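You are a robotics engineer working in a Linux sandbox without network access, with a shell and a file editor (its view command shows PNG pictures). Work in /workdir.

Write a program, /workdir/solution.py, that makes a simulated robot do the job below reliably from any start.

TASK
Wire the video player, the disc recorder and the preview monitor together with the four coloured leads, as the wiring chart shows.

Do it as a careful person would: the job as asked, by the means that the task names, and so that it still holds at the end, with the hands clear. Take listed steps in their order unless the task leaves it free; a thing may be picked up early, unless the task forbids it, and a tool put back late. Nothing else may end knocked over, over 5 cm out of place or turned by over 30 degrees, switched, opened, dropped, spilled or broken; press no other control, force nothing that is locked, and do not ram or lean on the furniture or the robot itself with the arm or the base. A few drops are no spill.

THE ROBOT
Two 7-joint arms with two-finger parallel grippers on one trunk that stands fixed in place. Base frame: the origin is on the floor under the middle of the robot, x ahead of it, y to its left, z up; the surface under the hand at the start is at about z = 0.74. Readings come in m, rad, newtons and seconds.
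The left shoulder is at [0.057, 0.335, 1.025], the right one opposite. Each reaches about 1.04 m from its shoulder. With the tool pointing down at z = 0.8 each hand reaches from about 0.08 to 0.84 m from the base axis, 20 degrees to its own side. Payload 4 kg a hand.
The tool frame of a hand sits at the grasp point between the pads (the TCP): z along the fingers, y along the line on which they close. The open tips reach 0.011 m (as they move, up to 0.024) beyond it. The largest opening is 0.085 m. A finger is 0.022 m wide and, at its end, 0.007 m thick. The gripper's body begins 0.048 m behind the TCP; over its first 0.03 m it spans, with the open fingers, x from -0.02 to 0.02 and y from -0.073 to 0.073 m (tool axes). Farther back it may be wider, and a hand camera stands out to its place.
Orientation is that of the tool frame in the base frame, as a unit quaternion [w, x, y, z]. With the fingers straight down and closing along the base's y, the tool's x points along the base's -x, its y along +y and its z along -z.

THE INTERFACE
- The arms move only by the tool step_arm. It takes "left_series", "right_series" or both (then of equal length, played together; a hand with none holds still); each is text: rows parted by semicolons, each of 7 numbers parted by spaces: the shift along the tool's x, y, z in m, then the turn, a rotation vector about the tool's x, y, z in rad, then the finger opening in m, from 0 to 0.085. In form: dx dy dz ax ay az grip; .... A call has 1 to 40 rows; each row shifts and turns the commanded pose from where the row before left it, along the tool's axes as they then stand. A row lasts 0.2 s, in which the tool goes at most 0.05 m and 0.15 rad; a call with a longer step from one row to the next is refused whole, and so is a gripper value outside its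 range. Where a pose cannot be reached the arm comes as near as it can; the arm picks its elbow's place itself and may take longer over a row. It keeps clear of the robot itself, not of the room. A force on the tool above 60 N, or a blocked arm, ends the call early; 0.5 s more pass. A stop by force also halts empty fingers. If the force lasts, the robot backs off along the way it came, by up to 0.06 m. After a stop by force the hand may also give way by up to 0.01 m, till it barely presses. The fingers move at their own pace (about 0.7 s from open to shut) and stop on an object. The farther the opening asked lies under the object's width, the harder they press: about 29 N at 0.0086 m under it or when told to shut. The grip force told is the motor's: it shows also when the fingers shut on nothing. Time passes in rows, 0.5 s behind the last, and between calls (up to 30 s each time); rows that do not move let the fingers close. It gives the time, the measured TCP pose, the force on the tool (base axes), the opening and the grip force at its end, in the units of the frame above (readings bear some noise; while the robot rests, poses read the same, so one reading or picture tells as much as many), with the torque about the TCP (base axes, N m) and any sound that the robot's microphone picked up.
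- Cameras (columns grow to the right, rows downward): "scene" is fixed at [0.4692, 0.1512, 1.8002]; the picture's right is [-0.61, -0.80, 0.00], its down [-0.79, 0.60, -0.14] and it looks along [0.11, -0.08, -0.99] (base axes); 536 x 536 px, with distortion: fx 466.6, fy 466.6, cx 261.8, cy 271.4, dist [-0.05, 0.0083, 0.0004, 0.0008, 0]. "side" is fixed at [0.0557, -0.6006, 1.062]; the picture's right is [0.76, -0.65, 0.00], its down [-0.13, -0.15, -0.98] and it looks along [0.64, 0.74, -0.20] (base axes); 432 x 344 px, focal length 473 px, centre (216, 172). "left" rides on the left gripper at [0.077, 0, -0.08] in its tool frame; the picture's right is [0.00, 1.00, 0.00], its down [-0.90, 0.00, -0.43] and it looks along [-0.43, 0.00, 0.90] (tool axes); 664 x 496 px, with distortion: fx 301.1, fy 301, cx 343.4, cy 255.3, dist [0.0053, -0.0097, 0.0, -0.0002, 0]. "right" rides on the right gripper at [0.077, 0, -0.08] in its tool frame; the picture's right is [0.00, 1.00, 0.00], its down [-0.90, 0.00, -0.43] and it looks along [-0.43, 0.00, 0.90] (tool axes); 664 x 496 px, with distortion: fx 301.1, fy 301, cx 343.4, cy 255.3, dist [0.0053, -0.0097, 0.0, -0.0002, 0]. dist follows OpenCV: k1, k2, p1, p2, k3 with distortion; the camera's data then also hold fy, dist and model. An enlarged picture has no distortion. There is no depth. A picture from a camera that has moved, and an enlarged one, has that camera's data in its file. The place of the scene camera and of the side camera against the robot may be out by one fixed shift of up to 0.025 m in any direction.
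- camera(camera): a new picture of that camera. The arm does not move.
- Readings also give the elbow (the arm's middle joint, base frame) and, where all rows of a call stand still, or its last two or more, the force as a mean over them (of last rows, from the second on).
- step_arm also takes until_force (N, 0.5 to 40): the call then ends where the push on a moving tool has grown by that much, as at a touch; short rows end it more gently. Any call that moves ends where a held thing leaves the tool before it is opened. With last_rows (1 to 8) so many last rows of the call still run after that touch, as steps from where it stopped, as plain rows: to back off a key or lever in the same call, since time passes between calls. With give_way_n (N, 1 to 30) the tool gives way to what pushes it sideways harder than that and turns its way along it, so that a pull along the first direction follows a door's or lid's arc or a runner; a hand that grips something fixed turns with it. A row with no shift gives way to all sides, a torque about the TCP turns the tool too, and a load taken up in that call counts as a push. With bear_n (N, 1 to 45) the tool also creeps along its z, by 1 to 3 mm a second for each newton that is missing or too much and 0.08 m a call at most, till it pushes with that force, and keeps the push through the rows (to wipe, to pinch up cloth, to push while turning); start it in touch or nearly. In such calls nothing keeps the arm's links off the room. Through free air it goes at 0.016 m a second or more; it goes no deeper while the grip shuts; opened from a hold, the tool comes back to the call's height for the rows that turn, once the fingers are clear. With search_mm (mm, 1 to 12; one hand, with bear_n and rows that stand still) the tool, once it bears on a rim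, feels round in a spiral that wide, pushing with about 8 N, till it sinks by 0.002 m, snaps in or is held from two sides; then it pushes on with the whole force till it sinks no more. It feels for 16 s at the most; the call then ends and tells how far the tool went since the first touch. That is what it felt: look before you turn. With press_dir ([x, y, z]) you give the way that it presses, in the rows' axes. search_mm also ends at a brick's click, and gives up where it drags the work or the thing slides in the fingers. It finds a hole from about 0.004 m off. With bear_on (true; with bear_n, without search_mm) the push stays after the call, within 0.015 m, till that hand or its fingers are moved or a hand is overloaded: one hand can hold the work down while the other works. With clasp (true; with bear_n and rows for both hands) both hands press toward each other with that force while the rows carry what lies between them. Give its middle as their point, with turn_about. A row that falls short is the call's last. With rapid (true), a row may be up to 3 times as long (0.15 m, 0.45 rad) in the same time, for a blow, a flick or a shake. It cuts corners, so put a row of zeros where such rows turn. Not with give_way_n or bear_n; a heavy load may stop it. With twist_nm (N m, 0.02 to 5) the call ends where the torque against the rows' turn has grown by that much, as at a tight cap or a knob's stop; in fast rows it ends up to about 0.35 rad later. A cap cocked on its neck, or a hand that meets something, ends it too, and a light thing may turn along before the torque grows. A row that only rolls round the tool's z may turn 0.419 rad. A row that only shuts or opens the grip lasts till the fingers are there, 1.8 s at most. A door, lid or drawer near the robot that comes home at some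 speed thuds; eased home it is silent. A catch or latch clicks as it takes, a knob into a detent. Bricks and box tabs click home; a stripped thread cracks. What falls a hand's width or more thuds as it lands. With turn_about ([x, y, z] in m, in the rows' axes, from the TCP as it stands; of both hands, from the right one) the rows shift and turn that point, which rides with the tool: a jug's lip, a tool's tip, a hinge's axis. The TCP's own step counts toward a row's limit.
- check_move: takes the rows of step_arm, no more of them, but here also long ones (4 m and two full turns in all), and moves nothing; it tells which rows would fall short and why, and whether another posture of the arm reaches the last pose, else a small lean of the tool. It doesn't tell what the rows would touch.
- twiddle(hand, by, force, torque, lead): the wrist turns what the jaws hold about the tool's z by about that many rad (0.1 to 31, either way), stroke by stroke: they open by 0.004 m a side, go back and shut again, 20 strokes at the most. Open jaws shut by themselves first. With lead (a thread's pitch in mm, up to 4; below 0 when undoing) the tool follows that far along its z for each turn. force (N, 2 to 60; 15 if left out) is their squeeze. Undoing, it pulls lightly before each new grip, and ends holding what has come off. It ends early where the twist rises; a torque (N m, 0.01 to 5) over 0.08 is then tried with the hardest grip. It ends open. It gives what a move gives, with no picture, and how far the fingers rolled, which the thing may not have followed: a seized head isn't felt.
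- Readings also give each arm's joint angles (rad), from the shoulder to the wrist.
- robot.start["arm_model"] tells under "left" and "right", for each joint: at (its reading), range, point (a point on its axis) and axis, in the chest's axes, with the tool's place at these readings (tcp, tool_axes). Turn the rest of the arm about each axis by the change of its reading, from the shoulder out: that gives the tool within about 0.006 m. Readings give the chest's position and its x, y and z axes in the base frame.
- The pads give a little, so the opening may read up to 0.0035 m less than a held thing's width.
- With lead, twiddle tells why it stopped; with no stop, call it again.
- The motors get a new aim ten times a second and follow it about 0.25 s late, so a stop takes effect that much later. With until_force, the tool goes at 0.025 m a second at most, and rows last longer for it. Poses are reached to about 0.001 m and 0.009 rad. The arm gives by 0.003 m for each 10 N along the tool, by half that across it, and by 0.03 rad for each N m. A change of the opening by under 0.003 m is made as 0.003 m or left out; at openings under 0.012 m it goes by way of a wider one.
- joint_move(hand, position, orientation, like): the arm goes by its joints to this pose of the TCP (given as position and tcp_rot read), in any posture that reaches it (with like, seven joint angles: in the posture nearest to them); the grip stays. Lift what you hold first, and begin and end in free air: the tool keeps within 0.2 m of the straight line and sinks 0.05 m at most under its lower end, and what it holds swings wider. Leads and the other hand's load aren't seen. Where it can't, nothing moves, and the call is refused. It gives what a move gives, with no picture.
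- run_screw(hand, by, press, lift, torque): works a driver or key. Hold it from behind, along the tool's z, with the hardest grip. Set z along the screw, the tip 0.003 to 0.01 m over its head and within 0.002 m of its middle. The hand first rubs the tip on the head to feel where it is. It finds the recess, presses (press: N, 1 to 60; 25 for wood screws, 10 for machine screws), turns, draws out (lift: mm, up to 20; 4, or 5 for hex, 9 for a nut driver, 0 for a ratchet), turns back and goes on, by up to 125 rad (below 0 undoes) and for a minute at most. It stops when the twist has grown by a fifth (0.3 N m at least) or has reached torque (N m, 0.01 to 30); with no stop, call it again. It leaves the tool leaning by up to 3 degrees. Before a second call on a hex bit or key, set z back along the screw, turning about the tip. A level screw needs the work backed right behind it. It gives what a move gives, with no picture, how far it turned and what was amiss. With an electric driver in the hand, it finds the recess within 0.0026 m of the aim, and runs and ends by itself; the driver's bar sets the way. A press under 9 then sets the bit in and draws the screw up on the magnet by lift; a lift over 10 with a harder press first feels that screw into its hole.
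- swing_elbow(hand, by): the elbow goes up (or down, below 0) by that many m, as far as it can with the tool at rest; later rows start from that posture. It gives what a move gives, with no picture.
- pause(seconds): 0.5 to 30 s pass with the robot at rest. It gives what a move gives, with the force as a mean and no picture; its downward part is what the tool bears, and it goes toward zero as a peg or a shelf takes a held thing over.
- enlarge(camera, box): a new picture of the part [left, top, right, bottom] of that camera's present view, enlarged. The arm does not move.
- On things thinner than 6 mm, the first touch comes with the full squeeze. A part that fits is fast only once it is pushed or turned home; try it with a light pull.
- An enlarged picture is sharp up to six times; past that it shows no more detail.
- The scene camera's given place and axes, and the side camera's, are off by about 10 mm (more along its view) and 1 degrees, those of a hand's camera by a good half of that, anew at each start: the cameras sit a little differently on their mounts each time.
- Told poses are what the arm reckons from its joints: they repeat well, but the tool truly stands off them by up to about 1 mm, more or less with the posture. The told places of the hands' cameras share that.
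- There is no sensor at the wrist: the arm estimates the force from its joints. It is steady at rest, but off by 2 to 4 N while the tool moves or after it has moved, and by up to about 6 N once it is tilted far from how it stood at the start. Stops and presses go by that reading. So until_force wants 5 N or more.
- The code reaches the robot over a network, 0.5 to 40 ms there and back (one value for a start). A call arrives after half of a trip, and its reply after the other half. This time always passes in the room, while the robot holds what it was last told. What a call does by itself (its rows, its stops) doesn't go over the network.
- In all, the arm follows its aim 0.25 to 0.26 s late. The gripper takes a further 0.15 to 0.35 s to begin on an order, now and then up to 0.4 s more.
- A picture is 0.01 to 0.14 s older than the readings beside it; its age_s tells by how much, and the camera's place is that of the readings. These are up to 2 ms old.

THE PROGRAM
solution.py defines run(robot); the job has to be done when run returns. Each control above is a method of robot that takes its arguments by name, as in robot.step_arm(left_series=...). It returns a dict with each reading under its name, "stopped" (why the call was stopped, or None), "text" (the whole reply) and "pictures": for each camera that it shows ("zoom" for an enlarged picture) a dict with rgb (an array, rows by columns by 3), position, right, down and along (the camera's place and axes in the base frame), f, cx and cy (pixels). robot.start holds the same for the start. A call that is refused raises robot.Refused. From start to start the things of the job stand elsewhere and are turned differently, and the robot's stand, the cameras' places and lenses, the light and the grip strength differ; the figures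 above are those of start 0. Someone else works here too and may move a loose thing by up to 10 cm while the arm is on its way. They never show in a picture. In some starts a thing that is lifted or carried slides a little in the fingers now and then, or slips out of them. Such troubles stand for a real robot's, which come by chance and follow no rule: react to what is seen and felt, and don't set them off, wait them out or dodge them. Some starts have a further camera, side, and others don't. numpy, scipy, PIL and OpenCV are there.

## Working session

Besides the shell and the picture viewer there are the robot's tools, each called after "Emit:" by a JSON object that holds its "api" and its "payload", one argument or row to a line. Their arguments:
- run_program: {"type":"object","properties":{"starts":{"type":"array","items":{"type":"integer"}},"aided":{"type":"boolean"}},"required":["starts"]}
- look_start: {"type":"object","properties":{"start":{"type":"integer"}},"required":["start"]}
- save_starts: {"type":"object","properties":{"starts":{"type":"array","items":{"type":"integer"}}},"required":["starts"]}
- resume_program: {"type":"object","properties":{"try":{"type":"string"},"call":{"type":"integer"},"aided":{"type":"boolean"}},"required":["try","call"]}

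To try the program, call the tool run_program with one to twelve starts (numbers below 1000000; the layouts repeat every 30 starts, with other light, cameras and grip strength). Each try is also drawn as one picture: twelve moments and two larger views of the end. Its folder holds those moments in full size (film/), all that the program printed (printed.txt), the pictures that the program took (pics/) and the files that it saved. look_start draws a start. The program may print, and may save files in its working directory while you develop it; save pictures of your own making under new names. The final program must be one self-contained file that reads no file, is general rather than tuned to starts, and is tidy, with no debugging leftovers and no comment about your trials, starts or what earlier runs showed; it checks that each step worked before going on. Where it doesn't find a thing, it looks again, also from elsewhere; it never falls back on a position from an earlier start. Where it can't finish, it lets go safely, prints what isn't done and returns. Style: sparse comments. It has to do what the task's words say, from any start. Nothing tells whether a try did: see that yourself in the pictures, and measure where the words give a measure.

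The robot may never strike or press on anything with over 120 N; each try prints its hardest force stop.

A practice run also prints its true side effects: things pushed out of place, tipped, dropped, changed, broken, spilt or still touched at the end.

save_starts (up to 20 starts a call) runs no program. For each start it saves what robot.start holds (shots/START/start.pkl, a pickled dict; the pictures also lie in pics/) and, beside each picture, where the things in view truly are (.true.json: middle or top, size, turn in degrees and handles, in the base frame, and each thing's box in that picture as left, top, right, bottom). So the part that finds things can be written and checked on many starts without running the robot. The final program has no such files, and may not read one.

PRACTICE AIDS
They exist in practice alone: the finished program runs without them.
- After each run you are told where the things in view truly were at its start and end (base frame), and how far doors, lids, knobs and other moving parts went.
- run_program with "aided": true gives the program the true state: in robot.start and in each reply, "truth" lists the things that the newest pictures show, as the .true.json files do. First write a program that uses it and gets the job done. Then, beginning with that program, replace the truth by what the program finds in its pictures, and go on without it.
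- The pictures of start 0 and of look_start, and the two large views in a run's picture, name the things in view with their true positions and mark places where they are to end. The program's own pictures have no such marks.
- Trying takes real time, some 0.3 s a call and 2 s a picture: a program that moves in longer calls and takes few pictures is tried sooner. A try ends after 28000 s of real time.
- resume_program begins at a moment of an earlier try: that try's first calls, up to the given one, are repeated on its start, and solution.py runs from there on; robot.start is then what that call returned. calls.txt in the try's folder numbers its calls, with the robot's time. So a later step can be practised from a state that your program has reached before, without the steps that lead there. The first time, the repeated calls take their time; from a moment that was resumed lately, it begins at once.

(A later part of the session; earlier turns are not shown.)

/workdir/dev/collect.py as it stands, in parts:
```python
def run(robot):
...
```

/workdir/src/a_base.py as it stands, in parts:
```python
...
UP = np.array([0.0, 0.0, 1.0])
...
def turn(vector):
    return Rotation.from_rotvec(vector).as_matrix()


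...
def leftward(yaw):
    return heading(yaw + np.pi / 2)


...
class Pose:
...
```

```bash
cd /workdir && cat src/a_base.py
```

```text
"""Wire the video player, the disc recorder and the preview monitor with four phono leads."""
from dataclasses import dataclass

import cv2
import numpy as np
from scipy.ndimage import map_coordinates
from scipy.optimize import least_squares
from scipy.spatial.transform import Rotation

# The wiring chart: lead -> its two sockets as (unit, group, ring colour).
WIRING = {
    "yellow": (("player", "out", "yellow"), ("recorder", "in", "yellow")),
    "white": (("player", "out", "white"), ("recorder", "in", "white")),
    "red": (("player", "out", "red"), ("recorder", "in", "red")),
    "blue": (("recorder", "out", "yellow"), ("monitor", "in", "yellow")),
}

# Width, depth, height of each unit, and its sockets' places to the left of its middle.
SIZES = {"player": (0.36, 0.23, 0.092), "recorder": (0.31, 0.22, 0.078), "monitor": (0.19, 0.24, 0.18)}
SOCKETS = {
    "player": {("in", "yellow"): 0.100, ("in", "white"): 0.064, ("in", "red"): 0.028,
               ("out", "yellow"): -0.040, ("out", "white"): -0.076, ("out", "red"): -0.112},
    "recorder": {("in", "yellow"): 0.125, ("in", "white"): 0.089, ("in", "red"): 0.053,
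                 ("out", "yellow"): -0.019, ("out", "white"): -0.055, ("out", "red"): -0.091},
    "monitor": {("in", "yellow"): 0.050, ("out", "yellow"): -0.030},
}
TABLE_Z = 0.74
SOCKET_RISE = 0.040
RING_RADIUS = 0.00868

UP = np.array([0.0, 0.0, 1.0])
POSTURE = [-0.5, 0.7, -1.0, 1.6, 0.6, 1.3, 2.4]


class Setback(Exception):
    """A step did not work out."""


def turn(vector):
    return Rotation.from_rotvec(vector).as_matrix()


def heading(yaw):
    return np.array([np.cos(yaw), np.sin(yaw), 0.0])


def leftward(yaw):
    return heading(yaw + np.pi / 2)


def wrap(angle):
    return (angle + np.pi) % (2 * np.pi) - np.pi


def unit_vector(v):
    return v / np.linalg.norm(v, axis=-1, keepdims=True)


def tool_axes(yaw, tilt):
    """Fingers down and tipped forward by tilt, the camera trailing behind them."""
    return turn(UP * yaw) @ turn([0, -tilt, 0]) @ np.diag([-1.0, 1.0, -1.0])


def told_camera(picture):
    axes = np.column_stack([picture["right"], picture["down"], picture["along"]])
    return np.asarray(picture["position"], float), Rotation.from_matrix(axes).as_matrix()


@dataclass
class Pose:
    position: np.ndarray
    yaw: float
    tilt: float

    @property
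    def axes(self):
        return tool_axes(self.yaw, self.tilt)

    def shifted(self, by):
        return Pose(self.position + by, self.yaw, self.tilt)

    @staticmethod
    def placing(tool_point, target, yaw, tilt):
        return Pose(target - tool_axes(yaw, tilt) @ tool_point, yaw, tilt)


class View:
    """An undistorted picture of a hand camera, with the camera's mounting error taken out."""

    def __init__(self, picture, arm):
        self.rgb = picture["rgb"]
        self.f, self.centre = picture["f"], np.array([picture["cx"], picture["cy"]])
        self.told = told_camera(picture)
        self.tool_axes = self.told[1] @ arm.camera_axes.T
        self.tool_position = self.told[0] - self.tool_axes @ arm.camera_position
        self.remount(arm.mount_error)

    def remount(self, error):
        self.origin = self.told[0] + self.told[1] @ error[3:]
        self.axes = self.told[1] @ turn(error[:3])

    def project(self, points):
        q = (points - self.origin) @ self.axes
        return self.centre + self.f * q[..., :2] / np.maximum(q[..., 2:], 1e-3)

    def on_plane(self, pixels, point, normal):
        xy = (pixels - self.centre) / self.f
        rays = np.concatenate([xy, np.ones_like(xy[..., :1])], -1) @ self.axes.T
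        return self.origin + rays * ((point - self.origin) @ normal / (rays @ normal))[..., None]

    def pixel_size(self, point):
        return (point - self.origin) @ self.axes[:, 2] / self.f


class Arm:
    def __init__(self, robot, side):
        self.robot, self.side = robot, side
        self.sign = 1 if side == "left" else -1
        self.state = dict(robot.start)
        self.grip = 0.085
        self.aim = self.measured()
        picture = robot.start["pictures"][side]
        position, axes = told_camera(picture)
        self.camera_position = self.aim[1].T @ (position - self.aim[0])
        self.camera_axes = self.aim[1].T @ axes
        self.f, self.centre = picture["f"], np.array([picture["cx"], picture["cy"]])
        self.size = np.array(picture["rgb"].shape[1::-1])
        self.mount_error = np.zeros(6)
        self.calibrated = False
        self.table_z = TABLE_Z
        self.shoulder = robot.start["chest position"] + np.array(robot.start["arm_model"][side]["point"][1])

    def reading(self, name):
        return np.array(self.state[f"{self.side}_{name}"], float)

    def measured(self):
        w, x, y, z = self.reading("tcp_rot")
        return self.reading("position"), Rotation.from_quat([x, y, z, w]).as_matrix()

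    @property
    def pose(self):
        position, axes = self.aim
        yaw = np.arctan2(-axes[0, 1], axes[1, 1])
        yaw = self.sign * (wrap(self.sign * yaw - np.pi / 2) + np.pi / 2)
        return Pose(position.copy(), yaw, np.arctan2(axes[:, 2] @ heading(yaw), -axes[2, 2]))

    def stretch(self, pose):
        """Distance from the shoulder to the wrist; the arm is straight at about 0.73 m."""
        return np.linalg.norm(pose.position - 0.31 * pose.axes[:, 2] - self.shoulder)

    def series(self, poses, stride, swing=0.12):
        (position, axes), last, rows = self.aim, self.pose, []
        for pose in poses:
            shift, yaw, tilt = pose.position - last.position, pose.yaw - last.yaw, pose.tilt - last.tilt
            count = max(1, int(np.ceil(max(np.linalg.norm(shift) / stride, np.hypot(yaw, tilt) / swing) - 1e-6)))
            for part in np.arange(1, count + 1) / count:
                there, turned = last.position + part * shift, tool_axes(last.yaw + part * yaw, last.tilt + part * tilt)
                row = [*axes.T @ (there - position), *Rotation.from_matrix(axes.T @ turned).as_rotvec(), self.grip]
                rows.append((" ".join(f"{v:.6f}" for v in row), there, turned))
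                position, axes = there, turned
            last = pose
        return rows

    def reaches(self, poses):
        rows = self.series(poses, stride=0.5, swing=0.8)
        try:
            reply = self.robot.check_move(**{f"{self.side}_series": "; ".join(row[0] for row in rows)})
        except self.robot.Refused:
            return False
        return "fall short" not in reply["text"]

    def step(self, series, **options):
        reply = self.robot.step_arm(**{f"{self.side}_series": series}, **options)
        self.state.update(reply)
        return reply

    def move(self, *poses, stride=0.04, **options):
        """Goes through the poses; gives the reason if the move was stopped."""
        rows = self.series(poses, stride)
        self.heard = ""
        for first in range(0, len(rows), 40):
            part = rows[first:first + 40]
            reply = self.step("; ".join(row[0] for row in part), **options)
            self.heard += " ".join(line for line in reply["text"].splitlines() if line.startswith("heard"))
            position, axes = self.measured()
            self.aim = part[-1][1:]
            if reply["stopped"] or np.linalg.norm(position - self.aim[0]) > 0.006:
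                self.aim = position, axes
                return reply["stopped"] or "fell short"
        return None

    def go(self, *poses, **options):
        stopped = self.move(*poses, **options)
        if stopped:
            raise Setback(f"the {self.side} hand was stopped: {stopped}")

    def set_grip(self, width):
        self.grip = width
        self.step(f"0 0 0 0 0 0 {width:.4f}")
        return float(self.reading("grip_width"))

    def take_posture(self, pose):
        """Goes to the pose by the joints, with the elbow up and out."""
        x, y, z, w = Rotation.from_matrix(pose.axes).as_quat()
        try:
            self.state.update(self.robot.joint_move(hand=self.side, position=pose.position.tolist(),
                                                    orientation=[w, x, y, z], like=POSTURE))
        except self.robot.Refused:
            return False
        arrived = np.linalg.norm(self.measured()[0] - pose.position) < 0.004
        self.aim = (pose.position.copy(), pose.axes) if arrived else self.measured()
        return arrived

    def facing(self, target, yaw, tilt, distance, rise=0.0):
        """The pose from which the camera sees the target, rise rad off its axis away from the fingers."""
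        sight = self.camera_axes @ [0, -np.sin(rise), np.cos(rise)]
        return Pose.placing(self.camera_position + distance * sight, target, yaw, tilt)

    def picture(self, box):
        reply = self.robot.enlarge(camera=self.side, box=[int(v) for v in box])
        return View(reply["pictures"]["zoom"], self)

    def look_at(self, points, margin):
        """An enlarged picture that holds the points, with so many metres round them."""
        position, axes = self.measured()
        told = axes @ self.camera_axes
        origin = position + axes @ self.camera_position + told @ self.mount_error[3:]
        q = (np.atleast_2d(points) - origin) @ told @ turn(self.mount_error[:3])
        depth = np.maximum(q[:, 2:], 0.02)
        low = (self.centre + self.f * (q[:, :2] - margin) / depth).min(0)
        high = (self.centre + self.f * (q[:, :2] + margin) / depth).max(0)
        low, high = np.clip(low, 0, self.size), np.clip(high, 0, self.size)
        half = self.size / 2 * max(((high - low) / self.size).max(), 1 / 6)
        middle = np.clip((low + high) / 2, half, self.size - half)
        return self.picture(np.round([*middle - half, *middle + half]))
```

```bash
cd /workdir && cat src/b_units.py && cat dev/shim.py dev/collect.py && cat dev/mont.py dev/m.py && ls runs dev
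```

```text
@dataclass
class Ring:
    kind: tuple
    pixel: np.ndarray
    edge: np.ndarray
    view: View


@dataclass
class Unit:
    """A unit, by the middle of its socket panel at socket height and the way the plugs go in."""
    name: str
    origin: np.ndarray
    yaw: float

    def socket(self, kind):
        return self.origin + SOCKETS[self.name][kind] * leftward(self.yaw)

    def sockets(self):
        return np.array([self.socket(kind) for kind in SOCKETS[self.name]])

    def corners(self, margin=0.0):
        width, depth, height = SIZES[self.name]
        return np.array([self.origin + a * heading(self.yaw) + b * leftward(self.yaw) + (c - SOCKET_RISE) * UP
                         for a in (-margin, depth + margin) for b in (-width / 2 - margin, width / 2 + margin)
                         for c in (0, height + margin)])

    def distance(self, points):
        width, depth, height = SIZES[self.name]
        local = (points - self.origin) @ turn(UP * self.yaw) - [depth / 2, 0, height / 2 - SOCKET_RISE]
        return np.linalg.norm(np.maximum(np.abs(local) - np.array([depth, width, height]) / 2, 0), axis=-1)


def sample(image, pixels):
    return map_coordinates(image, [pixels[..., 1], pixels[..., 0]], order=1, mode="nearest")


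def find_rings(view):
    """The sockets' coloured rings: bright ellipses with a dark hole, outlined in black."""
    rgb = cv2.GaussianBlur(view.rgb.astype(np.float32), (0, 0), 0.6)
    value = rgb.max(2)
    layers = [value > level for level in (70, 90, 110, 130, 150, 170, 190)]
    layers += [rgb[..., 0] - rgb[..., 2] > level for level in (50, 80)]
    rings = []
    for layer in layers:
        contours, tree = cv2.findContours(layer.astype(np.uint8), cv2.RETR_CCOMP, cv2.CHAIN_APPROX_NONE)
        for index, contour in enumerate(contours):
            if len(contour) < 36 or tree[0][index][3] >= 0:
                continue
            pixel, spans, angle = cv2.fitEllipse(contour)
            pixel, spans = np.array(pixel), np.array(spans) + 1
            if not 0.3 * spans[1] < spans[0] or spans[1] > 200:
                continue
            if any(np.linalg.norm(pixel - ring.pixel) < spans[0] / 2 for ring in rings):
                continue
            frame = turn(UP * np.radians(angle))[:2, :2] * spans / 2
            radii = np.linalg.norm((contour[:, 0] - pixel) @ np.linalg.inv(frame).T, axis=1)
            if radii.std() > 0.015 + 0.7 / spans[0]:
                continue
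            around = np.linspace(0, 2 * np.pi, 40, endpoint=False)
            spokes = np.column_stack([np.cos(around), np.sin(around)]) @ frame.T
            r, g, b = (np.median(sample(rgb[..., c], pixel + 0.62 * spokes)) for c in range(3))
            inner = np.sort(sample(value, pixel + 0.5 * spokes))[4]
            if sample(value, pixel + 0.06 * spokes).mean() > 0.6 * r or inner < 0.75 * max(r, g) or r < 0.85 * g:
                continue
            colour = "white" if b > 0.72 * r else "yellow" if g > 0.55 * r else "red"
            ground = np.median(sample(value, pixel + 1.3 * spokes))
            steps = np.linspace(0.75, 1.15, 81)
            slope = np.gradient(sample(value, pixel + spokes[:, None] * steps[:, None]), axis=1)
            slope = cv2.GaussianBlur(slope, (0, 1), 250 / spans[1])
            edge = pixel + spokes * steps[slope.argmin(1), None]
            rings.append(Ring(("out" if ground > 0.65 * r else "in", colour), pixel, edge, view))
    return rings


def ring_place(ring, height):
    """Where a ring is, if at that height it has a socket's size."""
    place = ring.view.on_plane(ring.pixel, UP * height, UP)
    span = np.linalg.norm(ring.edge[:20] - ring.edge[20:], axis=1).max()
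    radius = span / 2 * ring.view.pixel_size(place)
    return place if 0.8 < radius / RING_RADIUS < 1.35 else None


def arrange_units(sightings):
    """Matches sighted sockets, each (kind, place, viewpoint), with the units' patterns."""
    matches = []
    for name, pattern in SOCKETS.items():
        for kind_a, a, viewpoint in sightings:
            for kind_b, b, _ in sightings:
                span = pattern.get(kind_a, -1) - pattern.get(kind_b, 1)
                if span < 0.07 or abs(np.linalg.norm(a - b) / span - 1) > 0.08:
                    continue
                yaw = np.arctan2(b[0] - a[0], a[1] - b[1])
                unit = Unit(name, (a + b - (pattern[kind_a] + pattern[kind_b]) * leftward(yaw)) / 2, yaw)
                found = {kind for kind, place, _ in sightings
                         if kind in pattern and np.linalg.norm(place - unit.socket(kind)) < 0.012}
                if len(found) >= min(4, len(pattern)) and (a - viewpoint) @ heading(yaw) > 0:
                    matches.append((len(found) + span, unit))
    panels = []
    for _, unit in sorted(matches, key=lambda match: -match[0]):
        if all(np.linalg.norm(unit.origin - other.origin) > 0.18 for other in panels):
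            panels.append(unit)
    monitors = [unit for unit in panels if unit.name == "monitor"]
    decks = [unit for unit in panels if unit.name != "monitor"]
    if len(monitors) != 1 or len(decks) != 2:
        return None
    # The two decks have much the same panel; the recorder is the one next to the monitor.
    decks.sort(key=lambda unit: np.linalg.norm(unit.origin - monitors[0].origin))
    units = {"monitor": monitors[0]}
    for name, deck in zip(("recorder", "player"), decks):
        shift = np.mean(list(SOCKETS[deck.name].values())) - np.mean(list(SOCKETS[name].values()))
        units[name] = Unit(name, deck.origin + shift * leftward(deck.yaw), deck.yaw)
    return units


def rings_of(unit, view, tolerance=0.03):
    """The rings in the view that lie where the unit's sockets are expected."""
    rings = []
    for ring in find_rings(view):
        place = ring_place(ring, unit.origin[2])
        if place is not None and ring.kind in SOCKETS[unit.name]:
            if np.linalg.norm(place - unit.socket(ring.kind)) < tolerance:
                rings.append(ring)
    return rings


def fit_unit(unit, rings, height, mount_error=None):
    """Fits the unit's pose to the rings' edges, and the camera's mount too if one is given."""
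    views = {id(ring.view): ring.view for ring in rings}.values()

    def unpack(x):
        return Unit(unit.name, np.array([*unit.origin[:2] + x[:2], height + x[2]]), unit.yaw + x[3])

    def misses(x):
        trial = unpack(x)
        for view in views if mount_error is not None else ():
            view.remount(x[5:])
        edges = [ring.view.on_plane(ring.edge, trial.origin, heading(trial.yaw)) - trial.socket(ring.kind)
                 for ring in rings]
        return np.linalg.norm(np.concatenate(edges), axis=1) - RING_RADIUS - x[4]

    spread = np.array([0.05, 0.05, 0.001, 0.05, 0.00003])
    start = np.zeros(5)
    if mount_error is not None:
        spread = np.array([0.05, 0.05, 0.01, 0.1, 0.00003] + [0.01] * 3 + [0.006] * 3)
        start = np.r_[start, mount_error]
    fit = least_squares(lambda x: np.r_[misses(x) / 0.0005, x / spread], start, x_scale=spread, loss="soft_l1")
    return unpack(fit.x), fit.x[5:], np.median(np.abs(misses(fit.x)))


# ---- development shim
import pickle, time
LOG = []
_picture = Arm.picture
def _logged(self, box):
    t = time.time()
    reply = self.robot.enlarge(camera=self.side, box=[int(v) for v in box])
    view = View(reply["pictures"]["zoom"], self)
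    view.index = len(LOG)
    import sys
    f = sys._getframe(1)
    if f.f_code.co_name == 'look_at': f = f.f_back
    LOG.append(dict(tag=f.f_code.co_name, side=self.side, mount=self.mount_error.copy(), truth=reply.get('truth'), table_z=self.table_z,
                    cam=(self.camera_position, self.camera_axes), box=list(box), grip=self.state[self.side + '_grip_width'], notes={}))
    view.truth = reply.get('truth')
    return view
Arm.picture = _logged
def save_log(**more):
    pickle.dump(dict(views=LOG, **more), open('log.pkl', 'wb'))
def run(robot):
    arms=[Arm(robot,s) for s in ('left','right')]
    units=None; sightings=[]
    try:
        for arm in arms[::-1] if arms[1].pose.position[1]>-0.1 else arms:
            arm.move(Pose(np.array([0.36,arm.sign*0.45,1.08]),0,0.1))
        for arm in arms:
            print(arm.side,arm.take_posture(Pose(np.array([0.36,arm.sign*0.45,1.08]),0,0.1)),arm.reading('joint angles'),arm.reading('elbow'))
        for bearing in (0,0.7,-0.7):
            for arm in arms:
                if bearing*arm.sign<0: continue
                p=Pose(turn(UP*bearing)@[0.40,arm.sign*0.22,1.05],bearing,np.radians(30))
                print('scan',arm.side,bearing,arm.move(p),arm.reading('joint angles'),arm.reading('elbow'))
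                for left in (0,140,280,420):
                    view=arm.picture([left,130,left+244,312])
                    for r in find_rings(view):
                        X=ring_place(r,0.78)
                        if X is not None: sightings.append((r.kind,X,view.origin))
            units=arrange_units(sightings)
            print(len(sightings),units)
            if units: break
        for arm in arms: arm.move(Pose(np.array([0.36,arm.sign*0.45,1.08]),0,0.1))
        if not units: return
        rec=units['recorder']; yaw=rec.yaw
        for arm in arms:
            target=rec.origin+leftward(yaw)*(0.017+arm.sign*0.036)
            rings=[]
            if arm.stretch(arm.facing(target,yaw,0.35,0.25))>0.7: continue
            for dy,tilt in ((0,0.3),(0.4,0.45),(0,0.75),(-0.4,0.45)):
                p=arm.facing(target,yaw+dy,tilt,0.25)
                s=arm.move(p,p)
                view=arm.look_at(rec.sockets(),0.025)
                rr=rings_of(rec,view); rings+=rr
                print('cal',arm.side,s,len(rr),arm.reading('joint angles'),arm.reading('elbow'))
            rec,arm.mount_error,miss=fit_unit(rec,rings,rec.origin[2],arm.mount_error)
            arm.table_z=rec.origin[2]-0.04; units['recorder']=rec
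            print('CAL',arm.side,rec,np.degrees(arm.mount_error[:3]).round(2),(arm.mount_error[3:]*1e3).round(1),miss*1e3)
            arm.calibrated=True
            arm.move(Pose(np.array([0.36,arm.sign*0.45,1.08]),0,0.1))
        for side in (0.33,-0.17):
            c=rec.origin+leftward(yaw)*side-heading(yaw)*0.15; c[2]=0.74
            arm=min([a for a in arms if a.calibrated],key=lambda a:a.stretch(a.facing(c,yaw,0,0.38,0.25)))
            print('over',arm.side,arm.move(arm.facing(c,yaw,0,0.38,0.25)),arm.reading('joint angles'))
            truth=[]
            for left in (0,300):
                view=arm.picture([left,25,left+364,297]); truth+=view.truth
            plugs=[t for t in truth if 'plug' in t['name']]
            plugs=list({tuple(t['centre']):t for t in plugs}.values())
            plugs=sorted(plugs,key=lambda t:-side*np.array(t['centre'])@leftward(yaw))[:3]
            for t in plugs:
                c=np.array(t['centre']); a=np.radians(t['yaw']+90)
                p=arm.facing(c,a,np.radians(15),0.165,0.25)
                s=arm.move(p,p)
                arm.look_at(c,0.045); LOG[-1]['notes']['plug']=t
                print('close',t['name'],s,arm.reading('joint angles'),arm.reading('elbow'))
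            arm.move(arm.pose.shifted(UP*0.1),Pose(np.array([0.36,arm.sign*0.45,1.08]),0,0.1))
    finally:
        save_log(units=None if not units else {k:(u.origin,u.yaw) for k,u in units.items()})
import pickle, numpy as np, cv2, sys
def mont(ims, cols, name, scale=1.0):
    h=max(i.shape[0] for i in ims); w=max(i.shape[1] for i in ims)
    rows=(len(ims)+cols-1)//cols
    M=np.zeros((rows*h,cols*w,3),np.uint8)
    for k,i in enumerate(ims):
        M[(k//cols)*h:(k//cols)*h+i.shape[0],(k%cols)*w:(k%cols)*w+i.shape[1]]=i
    if scale!=1: M=cv2.resize(M,None,fx=scale,fy=scale,interpolation=cv2.INTER_AREA if scale<1 else cv2.INTER_CUBIC)
    cv2.imwrite(name,M[...,::-1])
if __name__=='__main__':
    for b in range(5):
        ims=[]
        for s in range(b*6,b*6+6):
            st=pickle.load(open(f'shots/{s}/start.pkl','rb'))
            im=st['pictures']['scene']['rgb'].copy()
            cv2.putText(im,str(s),(5,25),0,0.9,(255,0,255),2)
            ims.append(im)
        mont(ims,3,f'dev/scene_{b}.png')
import sys,cv2
sys.path.insert(0,'/workdir/dev')
from mont import mont
# usage: m.py out cols scale files...
mont([cv2.imread(f)[...,::-1] for f in sys.argv[4:]],int(sys.argv[2]),sys.argv[1],float(sys.argv[3]))
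dev:
ba.pkl
ba.py
base.py
collect.py
m.py
mont.py
scene_0.png
scene_1.png
scene_2.png
scene_3.png
scene_4.png
shape.py
shim.py
v.png
w.png

runs:
003_start0
004_start13
004_start20
005_start13
005_start20
006_start13
007_start13
008_start13
009_start15
009_start18
```

```bash
cd /workdir && python -c "
import pickle
L=pickle.load(open('runs/009_start15/log.pkl','rb'))
for i,v in enumerate(L['views']): print(i,v['tag'],v['side'],v['box'],list(v['notes']))
print(L['views'][-1]['truth'])
"; ls runs/009_start15/pics; cat runs/009_start15/printed.txt | cut -c1-200 | head -50
```

```text
0 run left [0, 130, 244, 312] []
1 run left [140, 130, 384, 312] []
2 run left [280, 130, 524, 312] []
3 run left [420, 130, 664, 312] []
4 run right [0, 130, 244, 312] []
5 run right [140, 130, 384, 312] []
6 run right [280, 130, 524, 312] []
7 run right [420, 130, 664, 312] []
8 run left [np.float64(140.0), np.float64(136.0), np.float64(461.0), np.float64(375.0)] []
9 run left [np.float64(115.0), np.float64(112.0), np.float64(444.0), np.float64(358.0)] []
10 run left [np.float64(141.0), np.float64(138.0), np.float64(461.0), np.float64(376.0)] []
11 run left [np.float64(181.0), np.float64(152.0), np.float64(464.0), np.float64(364.0)] []
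12 run right [np.float64(226.0), np.float64(137.0), np.float64(546.0), np.float64(376.0)] []
13 run right [np.float64(223.0), np.float64(153.0), np.float64(503.0), np.float64(362.0)] []
14 run right [np.float64(225.0), np.float64(135.0), np.float64(546.0), np.float64(375.0)] []
15 run right [np.float64(240.0), np.float64(114.0), np.float64(571.0), np.float64(361.0)] []
16 run left [0, 25, 364, 297] []
17 run left [300, 25, 664, 297] []
18 run left [np.float64(238.0), np.float64(101.0), np.float64(473.0), np.float64(276.0)] ['plug']
19 run left [np.float64(239.0), np.float64(101.0), np.float64(473.0), np.float64(276.0)] ['plug']
20 run left [np.float64(240.0), np.float64(99.0), np.float64(474.0), np.float64(275.0)] ['plug']
21 run right [0, 25, 364, 297] []
22 run right [300, 25, 664, 297] []
23 run right [np.float64(228.0), np.float64(93.0), np.float64(467.0), np.float64(272.0)] ['plug']
24 run right [np.float64(229.0), np.float64(93.0), np.float64(469.0), np.float64(272.0)] ['plug']
25 run right [np.float64(229.0), np.float64(94.0), np.float64(468.0), np.float64(273.0)] ['plug']
[{'name': 'white phono lead', 'centre': [0.426, 0.426, 0.743], 'corners': [[0.39, 0.481, 0.742], [0.35, 0.43, 0.742], [0.493, 0.346, 0.746], [0.531, 0.427, 0.746]], 'top_z': 0.746}, {'name': 'white phono plug', 'centre': [0.554, 0.417, 0.746], 'size': [0.012, 0.012, 0.054], 'yaw': -115.0, 'tilt': 90, 'foot_top_z': [0.74, 0.752]}, {'name': 'white phono plug', 'centre': [0.516, 0.335, 0.746], 'size': [0.012, 0.012, 0.054], 'yaw': -115.0, 'tilt': 90, 'foot_top_z': [0.74, 0.752]}, {'name': 'yellow phono lead', 'centre': [0.346, 0.107, 0.742], 'corners': [[0.288, 0.151, 0.74], [0.279, 0.085, 0.739], [0.431, 0.044, 0.746], [0.448, 0.132, 0.746]], 'top_z': 0.746}, {'name': 'yellow phono plug', 'centre':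 [0.473, 0.127, 0.746], 'size': [0.012, 0.012, 0.054], 'yaw': -101.0, 'tilt': 90, 'foot_top_z': [0.739, 0.753]}, {'name': 'yellow phono plug', 'centre': [0.455, 0.04, 0.746], 'size': [0.012, 0.012, 0.054], 'yaw': -101.0, 'tilt': 90, 'foot_top_z': [0.74, 0.753]}, {'name': 'red phono lead', 'centre': [0.438, -0.054, 0.743], 'corners': [[0.508, 0.026, 0.746], [0.366, -0.051, 0.742], [0.387, -0.107, 0.742], [0.544, -0.057, 0.746]], 'top_z': 0.746}, {'name': 'red phono plug', 'centre': [0.53, 0.036, 0.746], 'size': [0.012, 0.012, 0.054], 'yaw': -66.0, 'tilt': 90, 'foot_top_z': [0.74, 0.752]}, {'name': 'red phono plug', 'centre': [0.567, -0.047, 0.746], 'size': [0.012, 0.012, 0.054], 'yaw': -66.0, 'tilt': 90, 'foot_top_z': [0.74, 0.752]}, {'name': 'blue phono lead', 'centre': [0.45, -0.198, 0.743], 'corners': [[0.524, -0.123, 0.746], [0.377, -0.196, 0.742], [0.405, -0.249, 0.742], [0.555, -0.207, 0.746]], 'top_z': 0.746}, {'name': 'blue phono plug', 'centre': [0.547, -0.114, 0.746], 'size': [0.012, 0.012, 0.054], 'yaw': -70.0, 'tilt': 90, 'foot_top_z': [0.74, 0.752]}, {'name': 'blue phono plug', 'centre': [0.578, -0.198, 0.746], 'size': [0.012, 0.012, 0.054], 'yaw': -70.0, 'tilt': 90, 'foot_top_z': [0.74, 0.752]}, {'name': 'disc recorder', 'centre': [0.731, 0.014, 0.779], 'size': [0.31, 0.22, 0.078], 'yaw': -93.0, 'tilt': 0, 'foot_top_z': [0.74, 0.818]}, {'name': 'preview monitor', 'centre': [0.798, -0.275, 0.83], 'size': [0.19, 0.24, 0.18], 'yaw': -98.0, 'tilt': 0, 'foot_top_z': [0.74, 0.92]}, {'name': 'wiring chart', 'centre': [1.024, 0.076, 0.873], 'size': [0.42, 0.193, 0.265], 'yaw': -88.0, 'tilt': 0, 'foot_top_z': [0.74, 1.005]}]
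000_left.json
000_left.png
000_right.json
000_right.png
000_scene.json
000_scene.png
000_side.json
000_side.png
008_zoom.json
008_zoom.png
009_zoom.json
009_zoom.png
010_zoom.json
010_zoom.png
011_zoom.json
011_zoom.png
014_zoom.json
014_zoom.png
015_zoom.json
015_zoom.png
016_zoom.json
016_zoom.png
017_zoom.json
017_zoom.png
022_zoom.json
022_zoom.png
024_zoom.json
024_zoom.png
026_zoom.json
026_zoom.png
029_zoom.json
029_zoom.png
033_zoom.json
033_zoom.png
035_zoom.json
035_zoom.png
037_zoom.json
037_zoom.png
040_zoom.json
040_zoom.png
044_zoom.json
044_zoom.png
045_zoom.json
045_zoom.png
047_zoom.json
047_zoom.png
050_zoom.json
050_zoom.png
052_zoom.json
052_zoom.png
056_zoom.json
056_zoom.png
057_zoom.json
057_zoom.png
059_zoom.json
059_zoom.png
062_zoom.json
062_zoom.png
064_zoom.json
064_zoom.png
left True [-1.562  0.668 -1.962  1.763  0.654  1.566  2.709] [0.0479 0.586  1.3591]
right True [-1.569  0.665 -1.962  1.763  0.651  1.559  2.719] [ 0.046  -0.5849  1.3591]
scan left 0 None [-1.56   0.262 -2.262  2.126  0.703  0.873  2.089] [0.0451 0.434  1.4329]
scan right 0 None [-1.564  0.257 -2.264  2.124  0.7    0.873  2.086] [ 0.0451 -0.432   1.4328]
35 {'monitor': Unit(name='monitor', origin=array([ 0.69443171, -0.26103294,  0.78      ]), yaw=np.float64(-0.12374993173257752)), 'recorder': Unit(name='recorder', origin=array([0.63212179, 0.02440896
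cal left None 6 [-0.038  0.794 -1.026  1.593  1.026  1.061  1.895] [0.356  0.35   1.3239]
cal left None 6 [ 0.264  0.778 -0.826  1.587  1.131  1.14   1.281] [0.3441 0.2609 1.3281]
cal left None 6 [ 0.314  0.661 -0.649  2.18   1.878  0.873  0.745] [0.3051 0.2571 1.359 ]
cal left None 6 [-0.241  0.674 -0.977  1.897  1.138  0.628  2.189] [0.3091 0.3991 1.3571]
CAL left Unit(name='recorder', origin=array([0.6230586 , 0.02013612, 0.7776897 ]), yaw=np.float64(-0.05038750208872789)) [ 0.02 -0.43  0.3 ] [-6.  -5.6  5.7] 0.1441022450433155
cal right None 6 [ 0.213  0.841 -0.934  1.436  1.007  1.141  1.754] [ 0.3652 -0.2721  1.3088]
cal right None 6 [-0.005  0.757 -1.007  1.798  1.253  0.812  1.894] [ 0.3449 -0.3399  1.3341]
cal right None 6 [ 0.616  0.73  -0.532  1.944  1.609  0.946  0.82 ] [ 0.291  -0.175   1.3411]
cal right None 6 [ 0.541  0.846 -0.641  1.337  0.995  1.215  1.279] [ 0.3319 -0.175   1.306 ]
CAL right Unit(name='recorder', origin=array([0.62130917, 0.01862783, 0.77873359]), yaw=np.float64(-0.05424097337847869)) [ 0.19 -0.12 -0.53] [-1.2 -4.3  8.5] 0.1675314057221696
over left None [-0.836  0.681 -1.421  1.515  0.675  1.52   2.595]
close white phono plug None [-0.935  1.063 -1.29   1.759  1.166  0.983  2.878] [0.2679 0.6289 1.235 ]
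close white phono plug None [-0.812  0.967 -1.26   1.934  1.21   0.892  2.594] [0.289  0.586  1.2688]
close yellow phono plug None [-0.195  0.862 -1.117  1.932  1.253  0.922  1.78 ] [0.3681 0.4001 1.303 ]
over right None [-0.26   0.604 -1.183  1.449  0.56   1.457  2.18 ]
close blue phono plug None [-0.347  0.929 -1.028  1.682  1.091  0.866  2.409] [ 0.3713 -0.4519  1.2808]
close blue phono plug None [-0.141  0.902 -0.983  1.691  1.103  0.867  2.211] [ 0.382  -0.3841  1.29  ]
close red phono plug None [ 0.005  0.977 -0.979  1.508  1.08   0.948  2.288] [ 0.4061 -0.3361  1.2651]
```

```bash
cd /workdir && P=runs/009_start15/pics; python dev/m.py dev/v.png 2 1 $P/044_zoom.png $P/045_zoom.png $P/056_zoom.png $P/057_zoom.png; python dev/m.py dev/w.png 3 0.8 $P/047_zoom.png $P/050_zoom.png $P/052_zoom.png $P/059_zoom.png $P/062_zoom.png $P/064_zoom.png; cat $P/044_zoom.json
```

```text
{"position": [0.4094, 0.3573, 1.1133], "right": [0.0356, 0.9993, 0.0016], "down": [0.9022, -0.0328, 0.4301], "along": [0.4298, -0.0139, -0.9028], "f": 535.0, "cx": 627.2, "cy": 421.9, "age_s": 0.114}
```

View /workdir/dev/v.png

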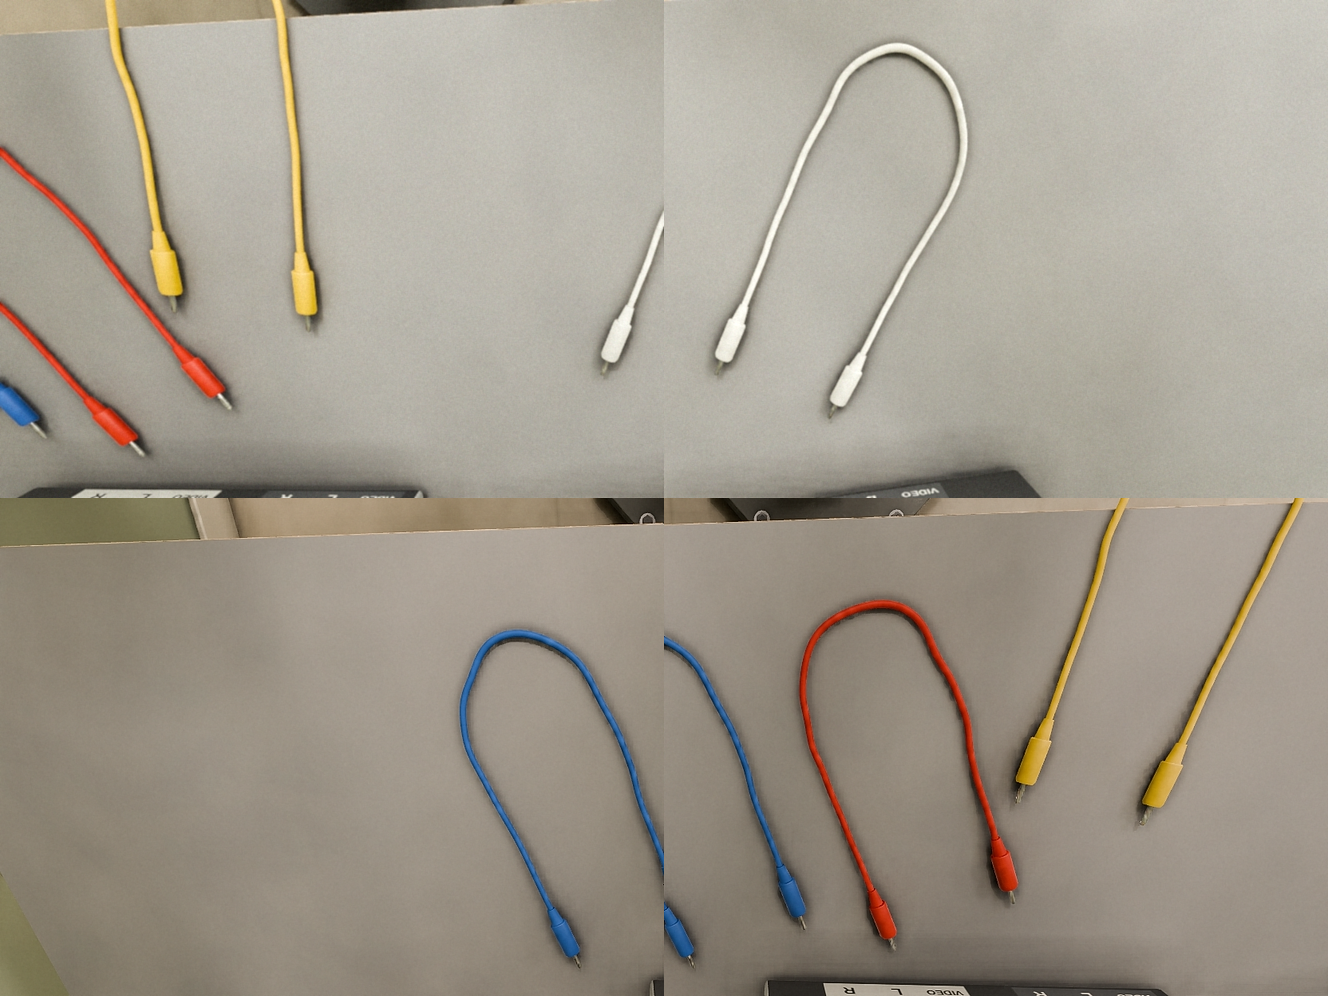

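View /workdir/dev/w.png

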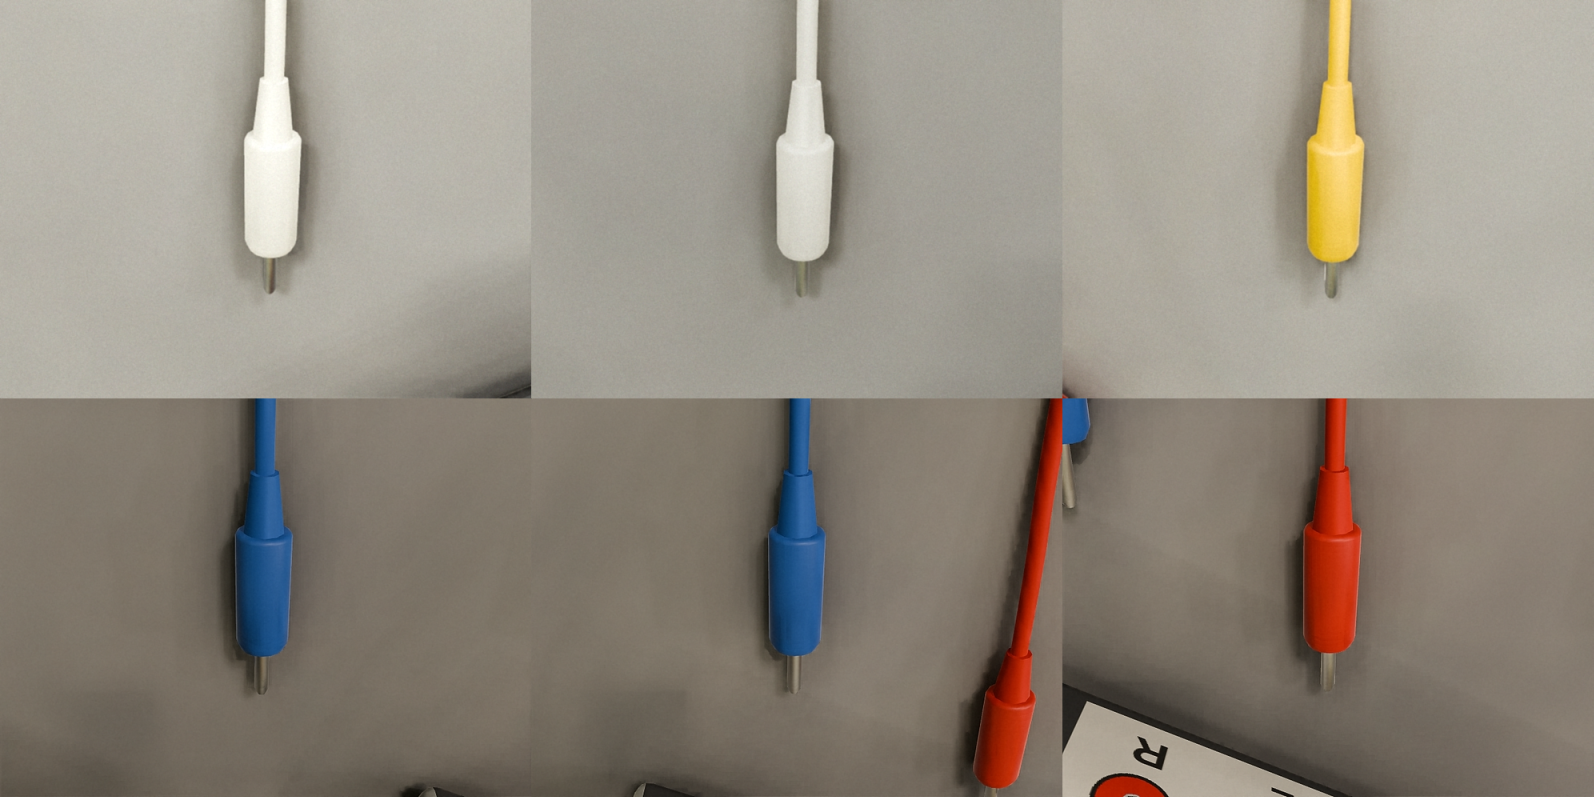

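```bash
cd /workdir && python - <<'E'
s=open('dev/collect.py').read()
s=s.replace("p=Pose(turn(UP*bearing)@[0.40,arm.sign*0.22,1.05],bearing,np.radians(30))","p=Pose(turn(UP*bearing)@([0.40,arm.sign*0.22,1.05] if bearing==0 else [0.43,arm.sign*0.08,1.10]),bearing,np.radians(30))")
s=s.replace("def run(robot):\n","def run(robot):\n    import builtins; F=open('notes.txt','w')\n    def print(*a): builtins.print(*a,file=F,flush=True)\n")
s=s.replace("plugs=sorted(plugs,key=lambda t:-side*np.array(t['centre'])@leftward(yaw))[:3]","plugs=sorted(plugs,key=lambda t:-side*np.array(t['centre'])@leftward(yaw))[:4]")
open('dev/collect.py','w').write(s)
E
cat src/a_base.py src/b_units.py dev/shim.py dev/collect.py > solution.py
```

```text
(no output)
```

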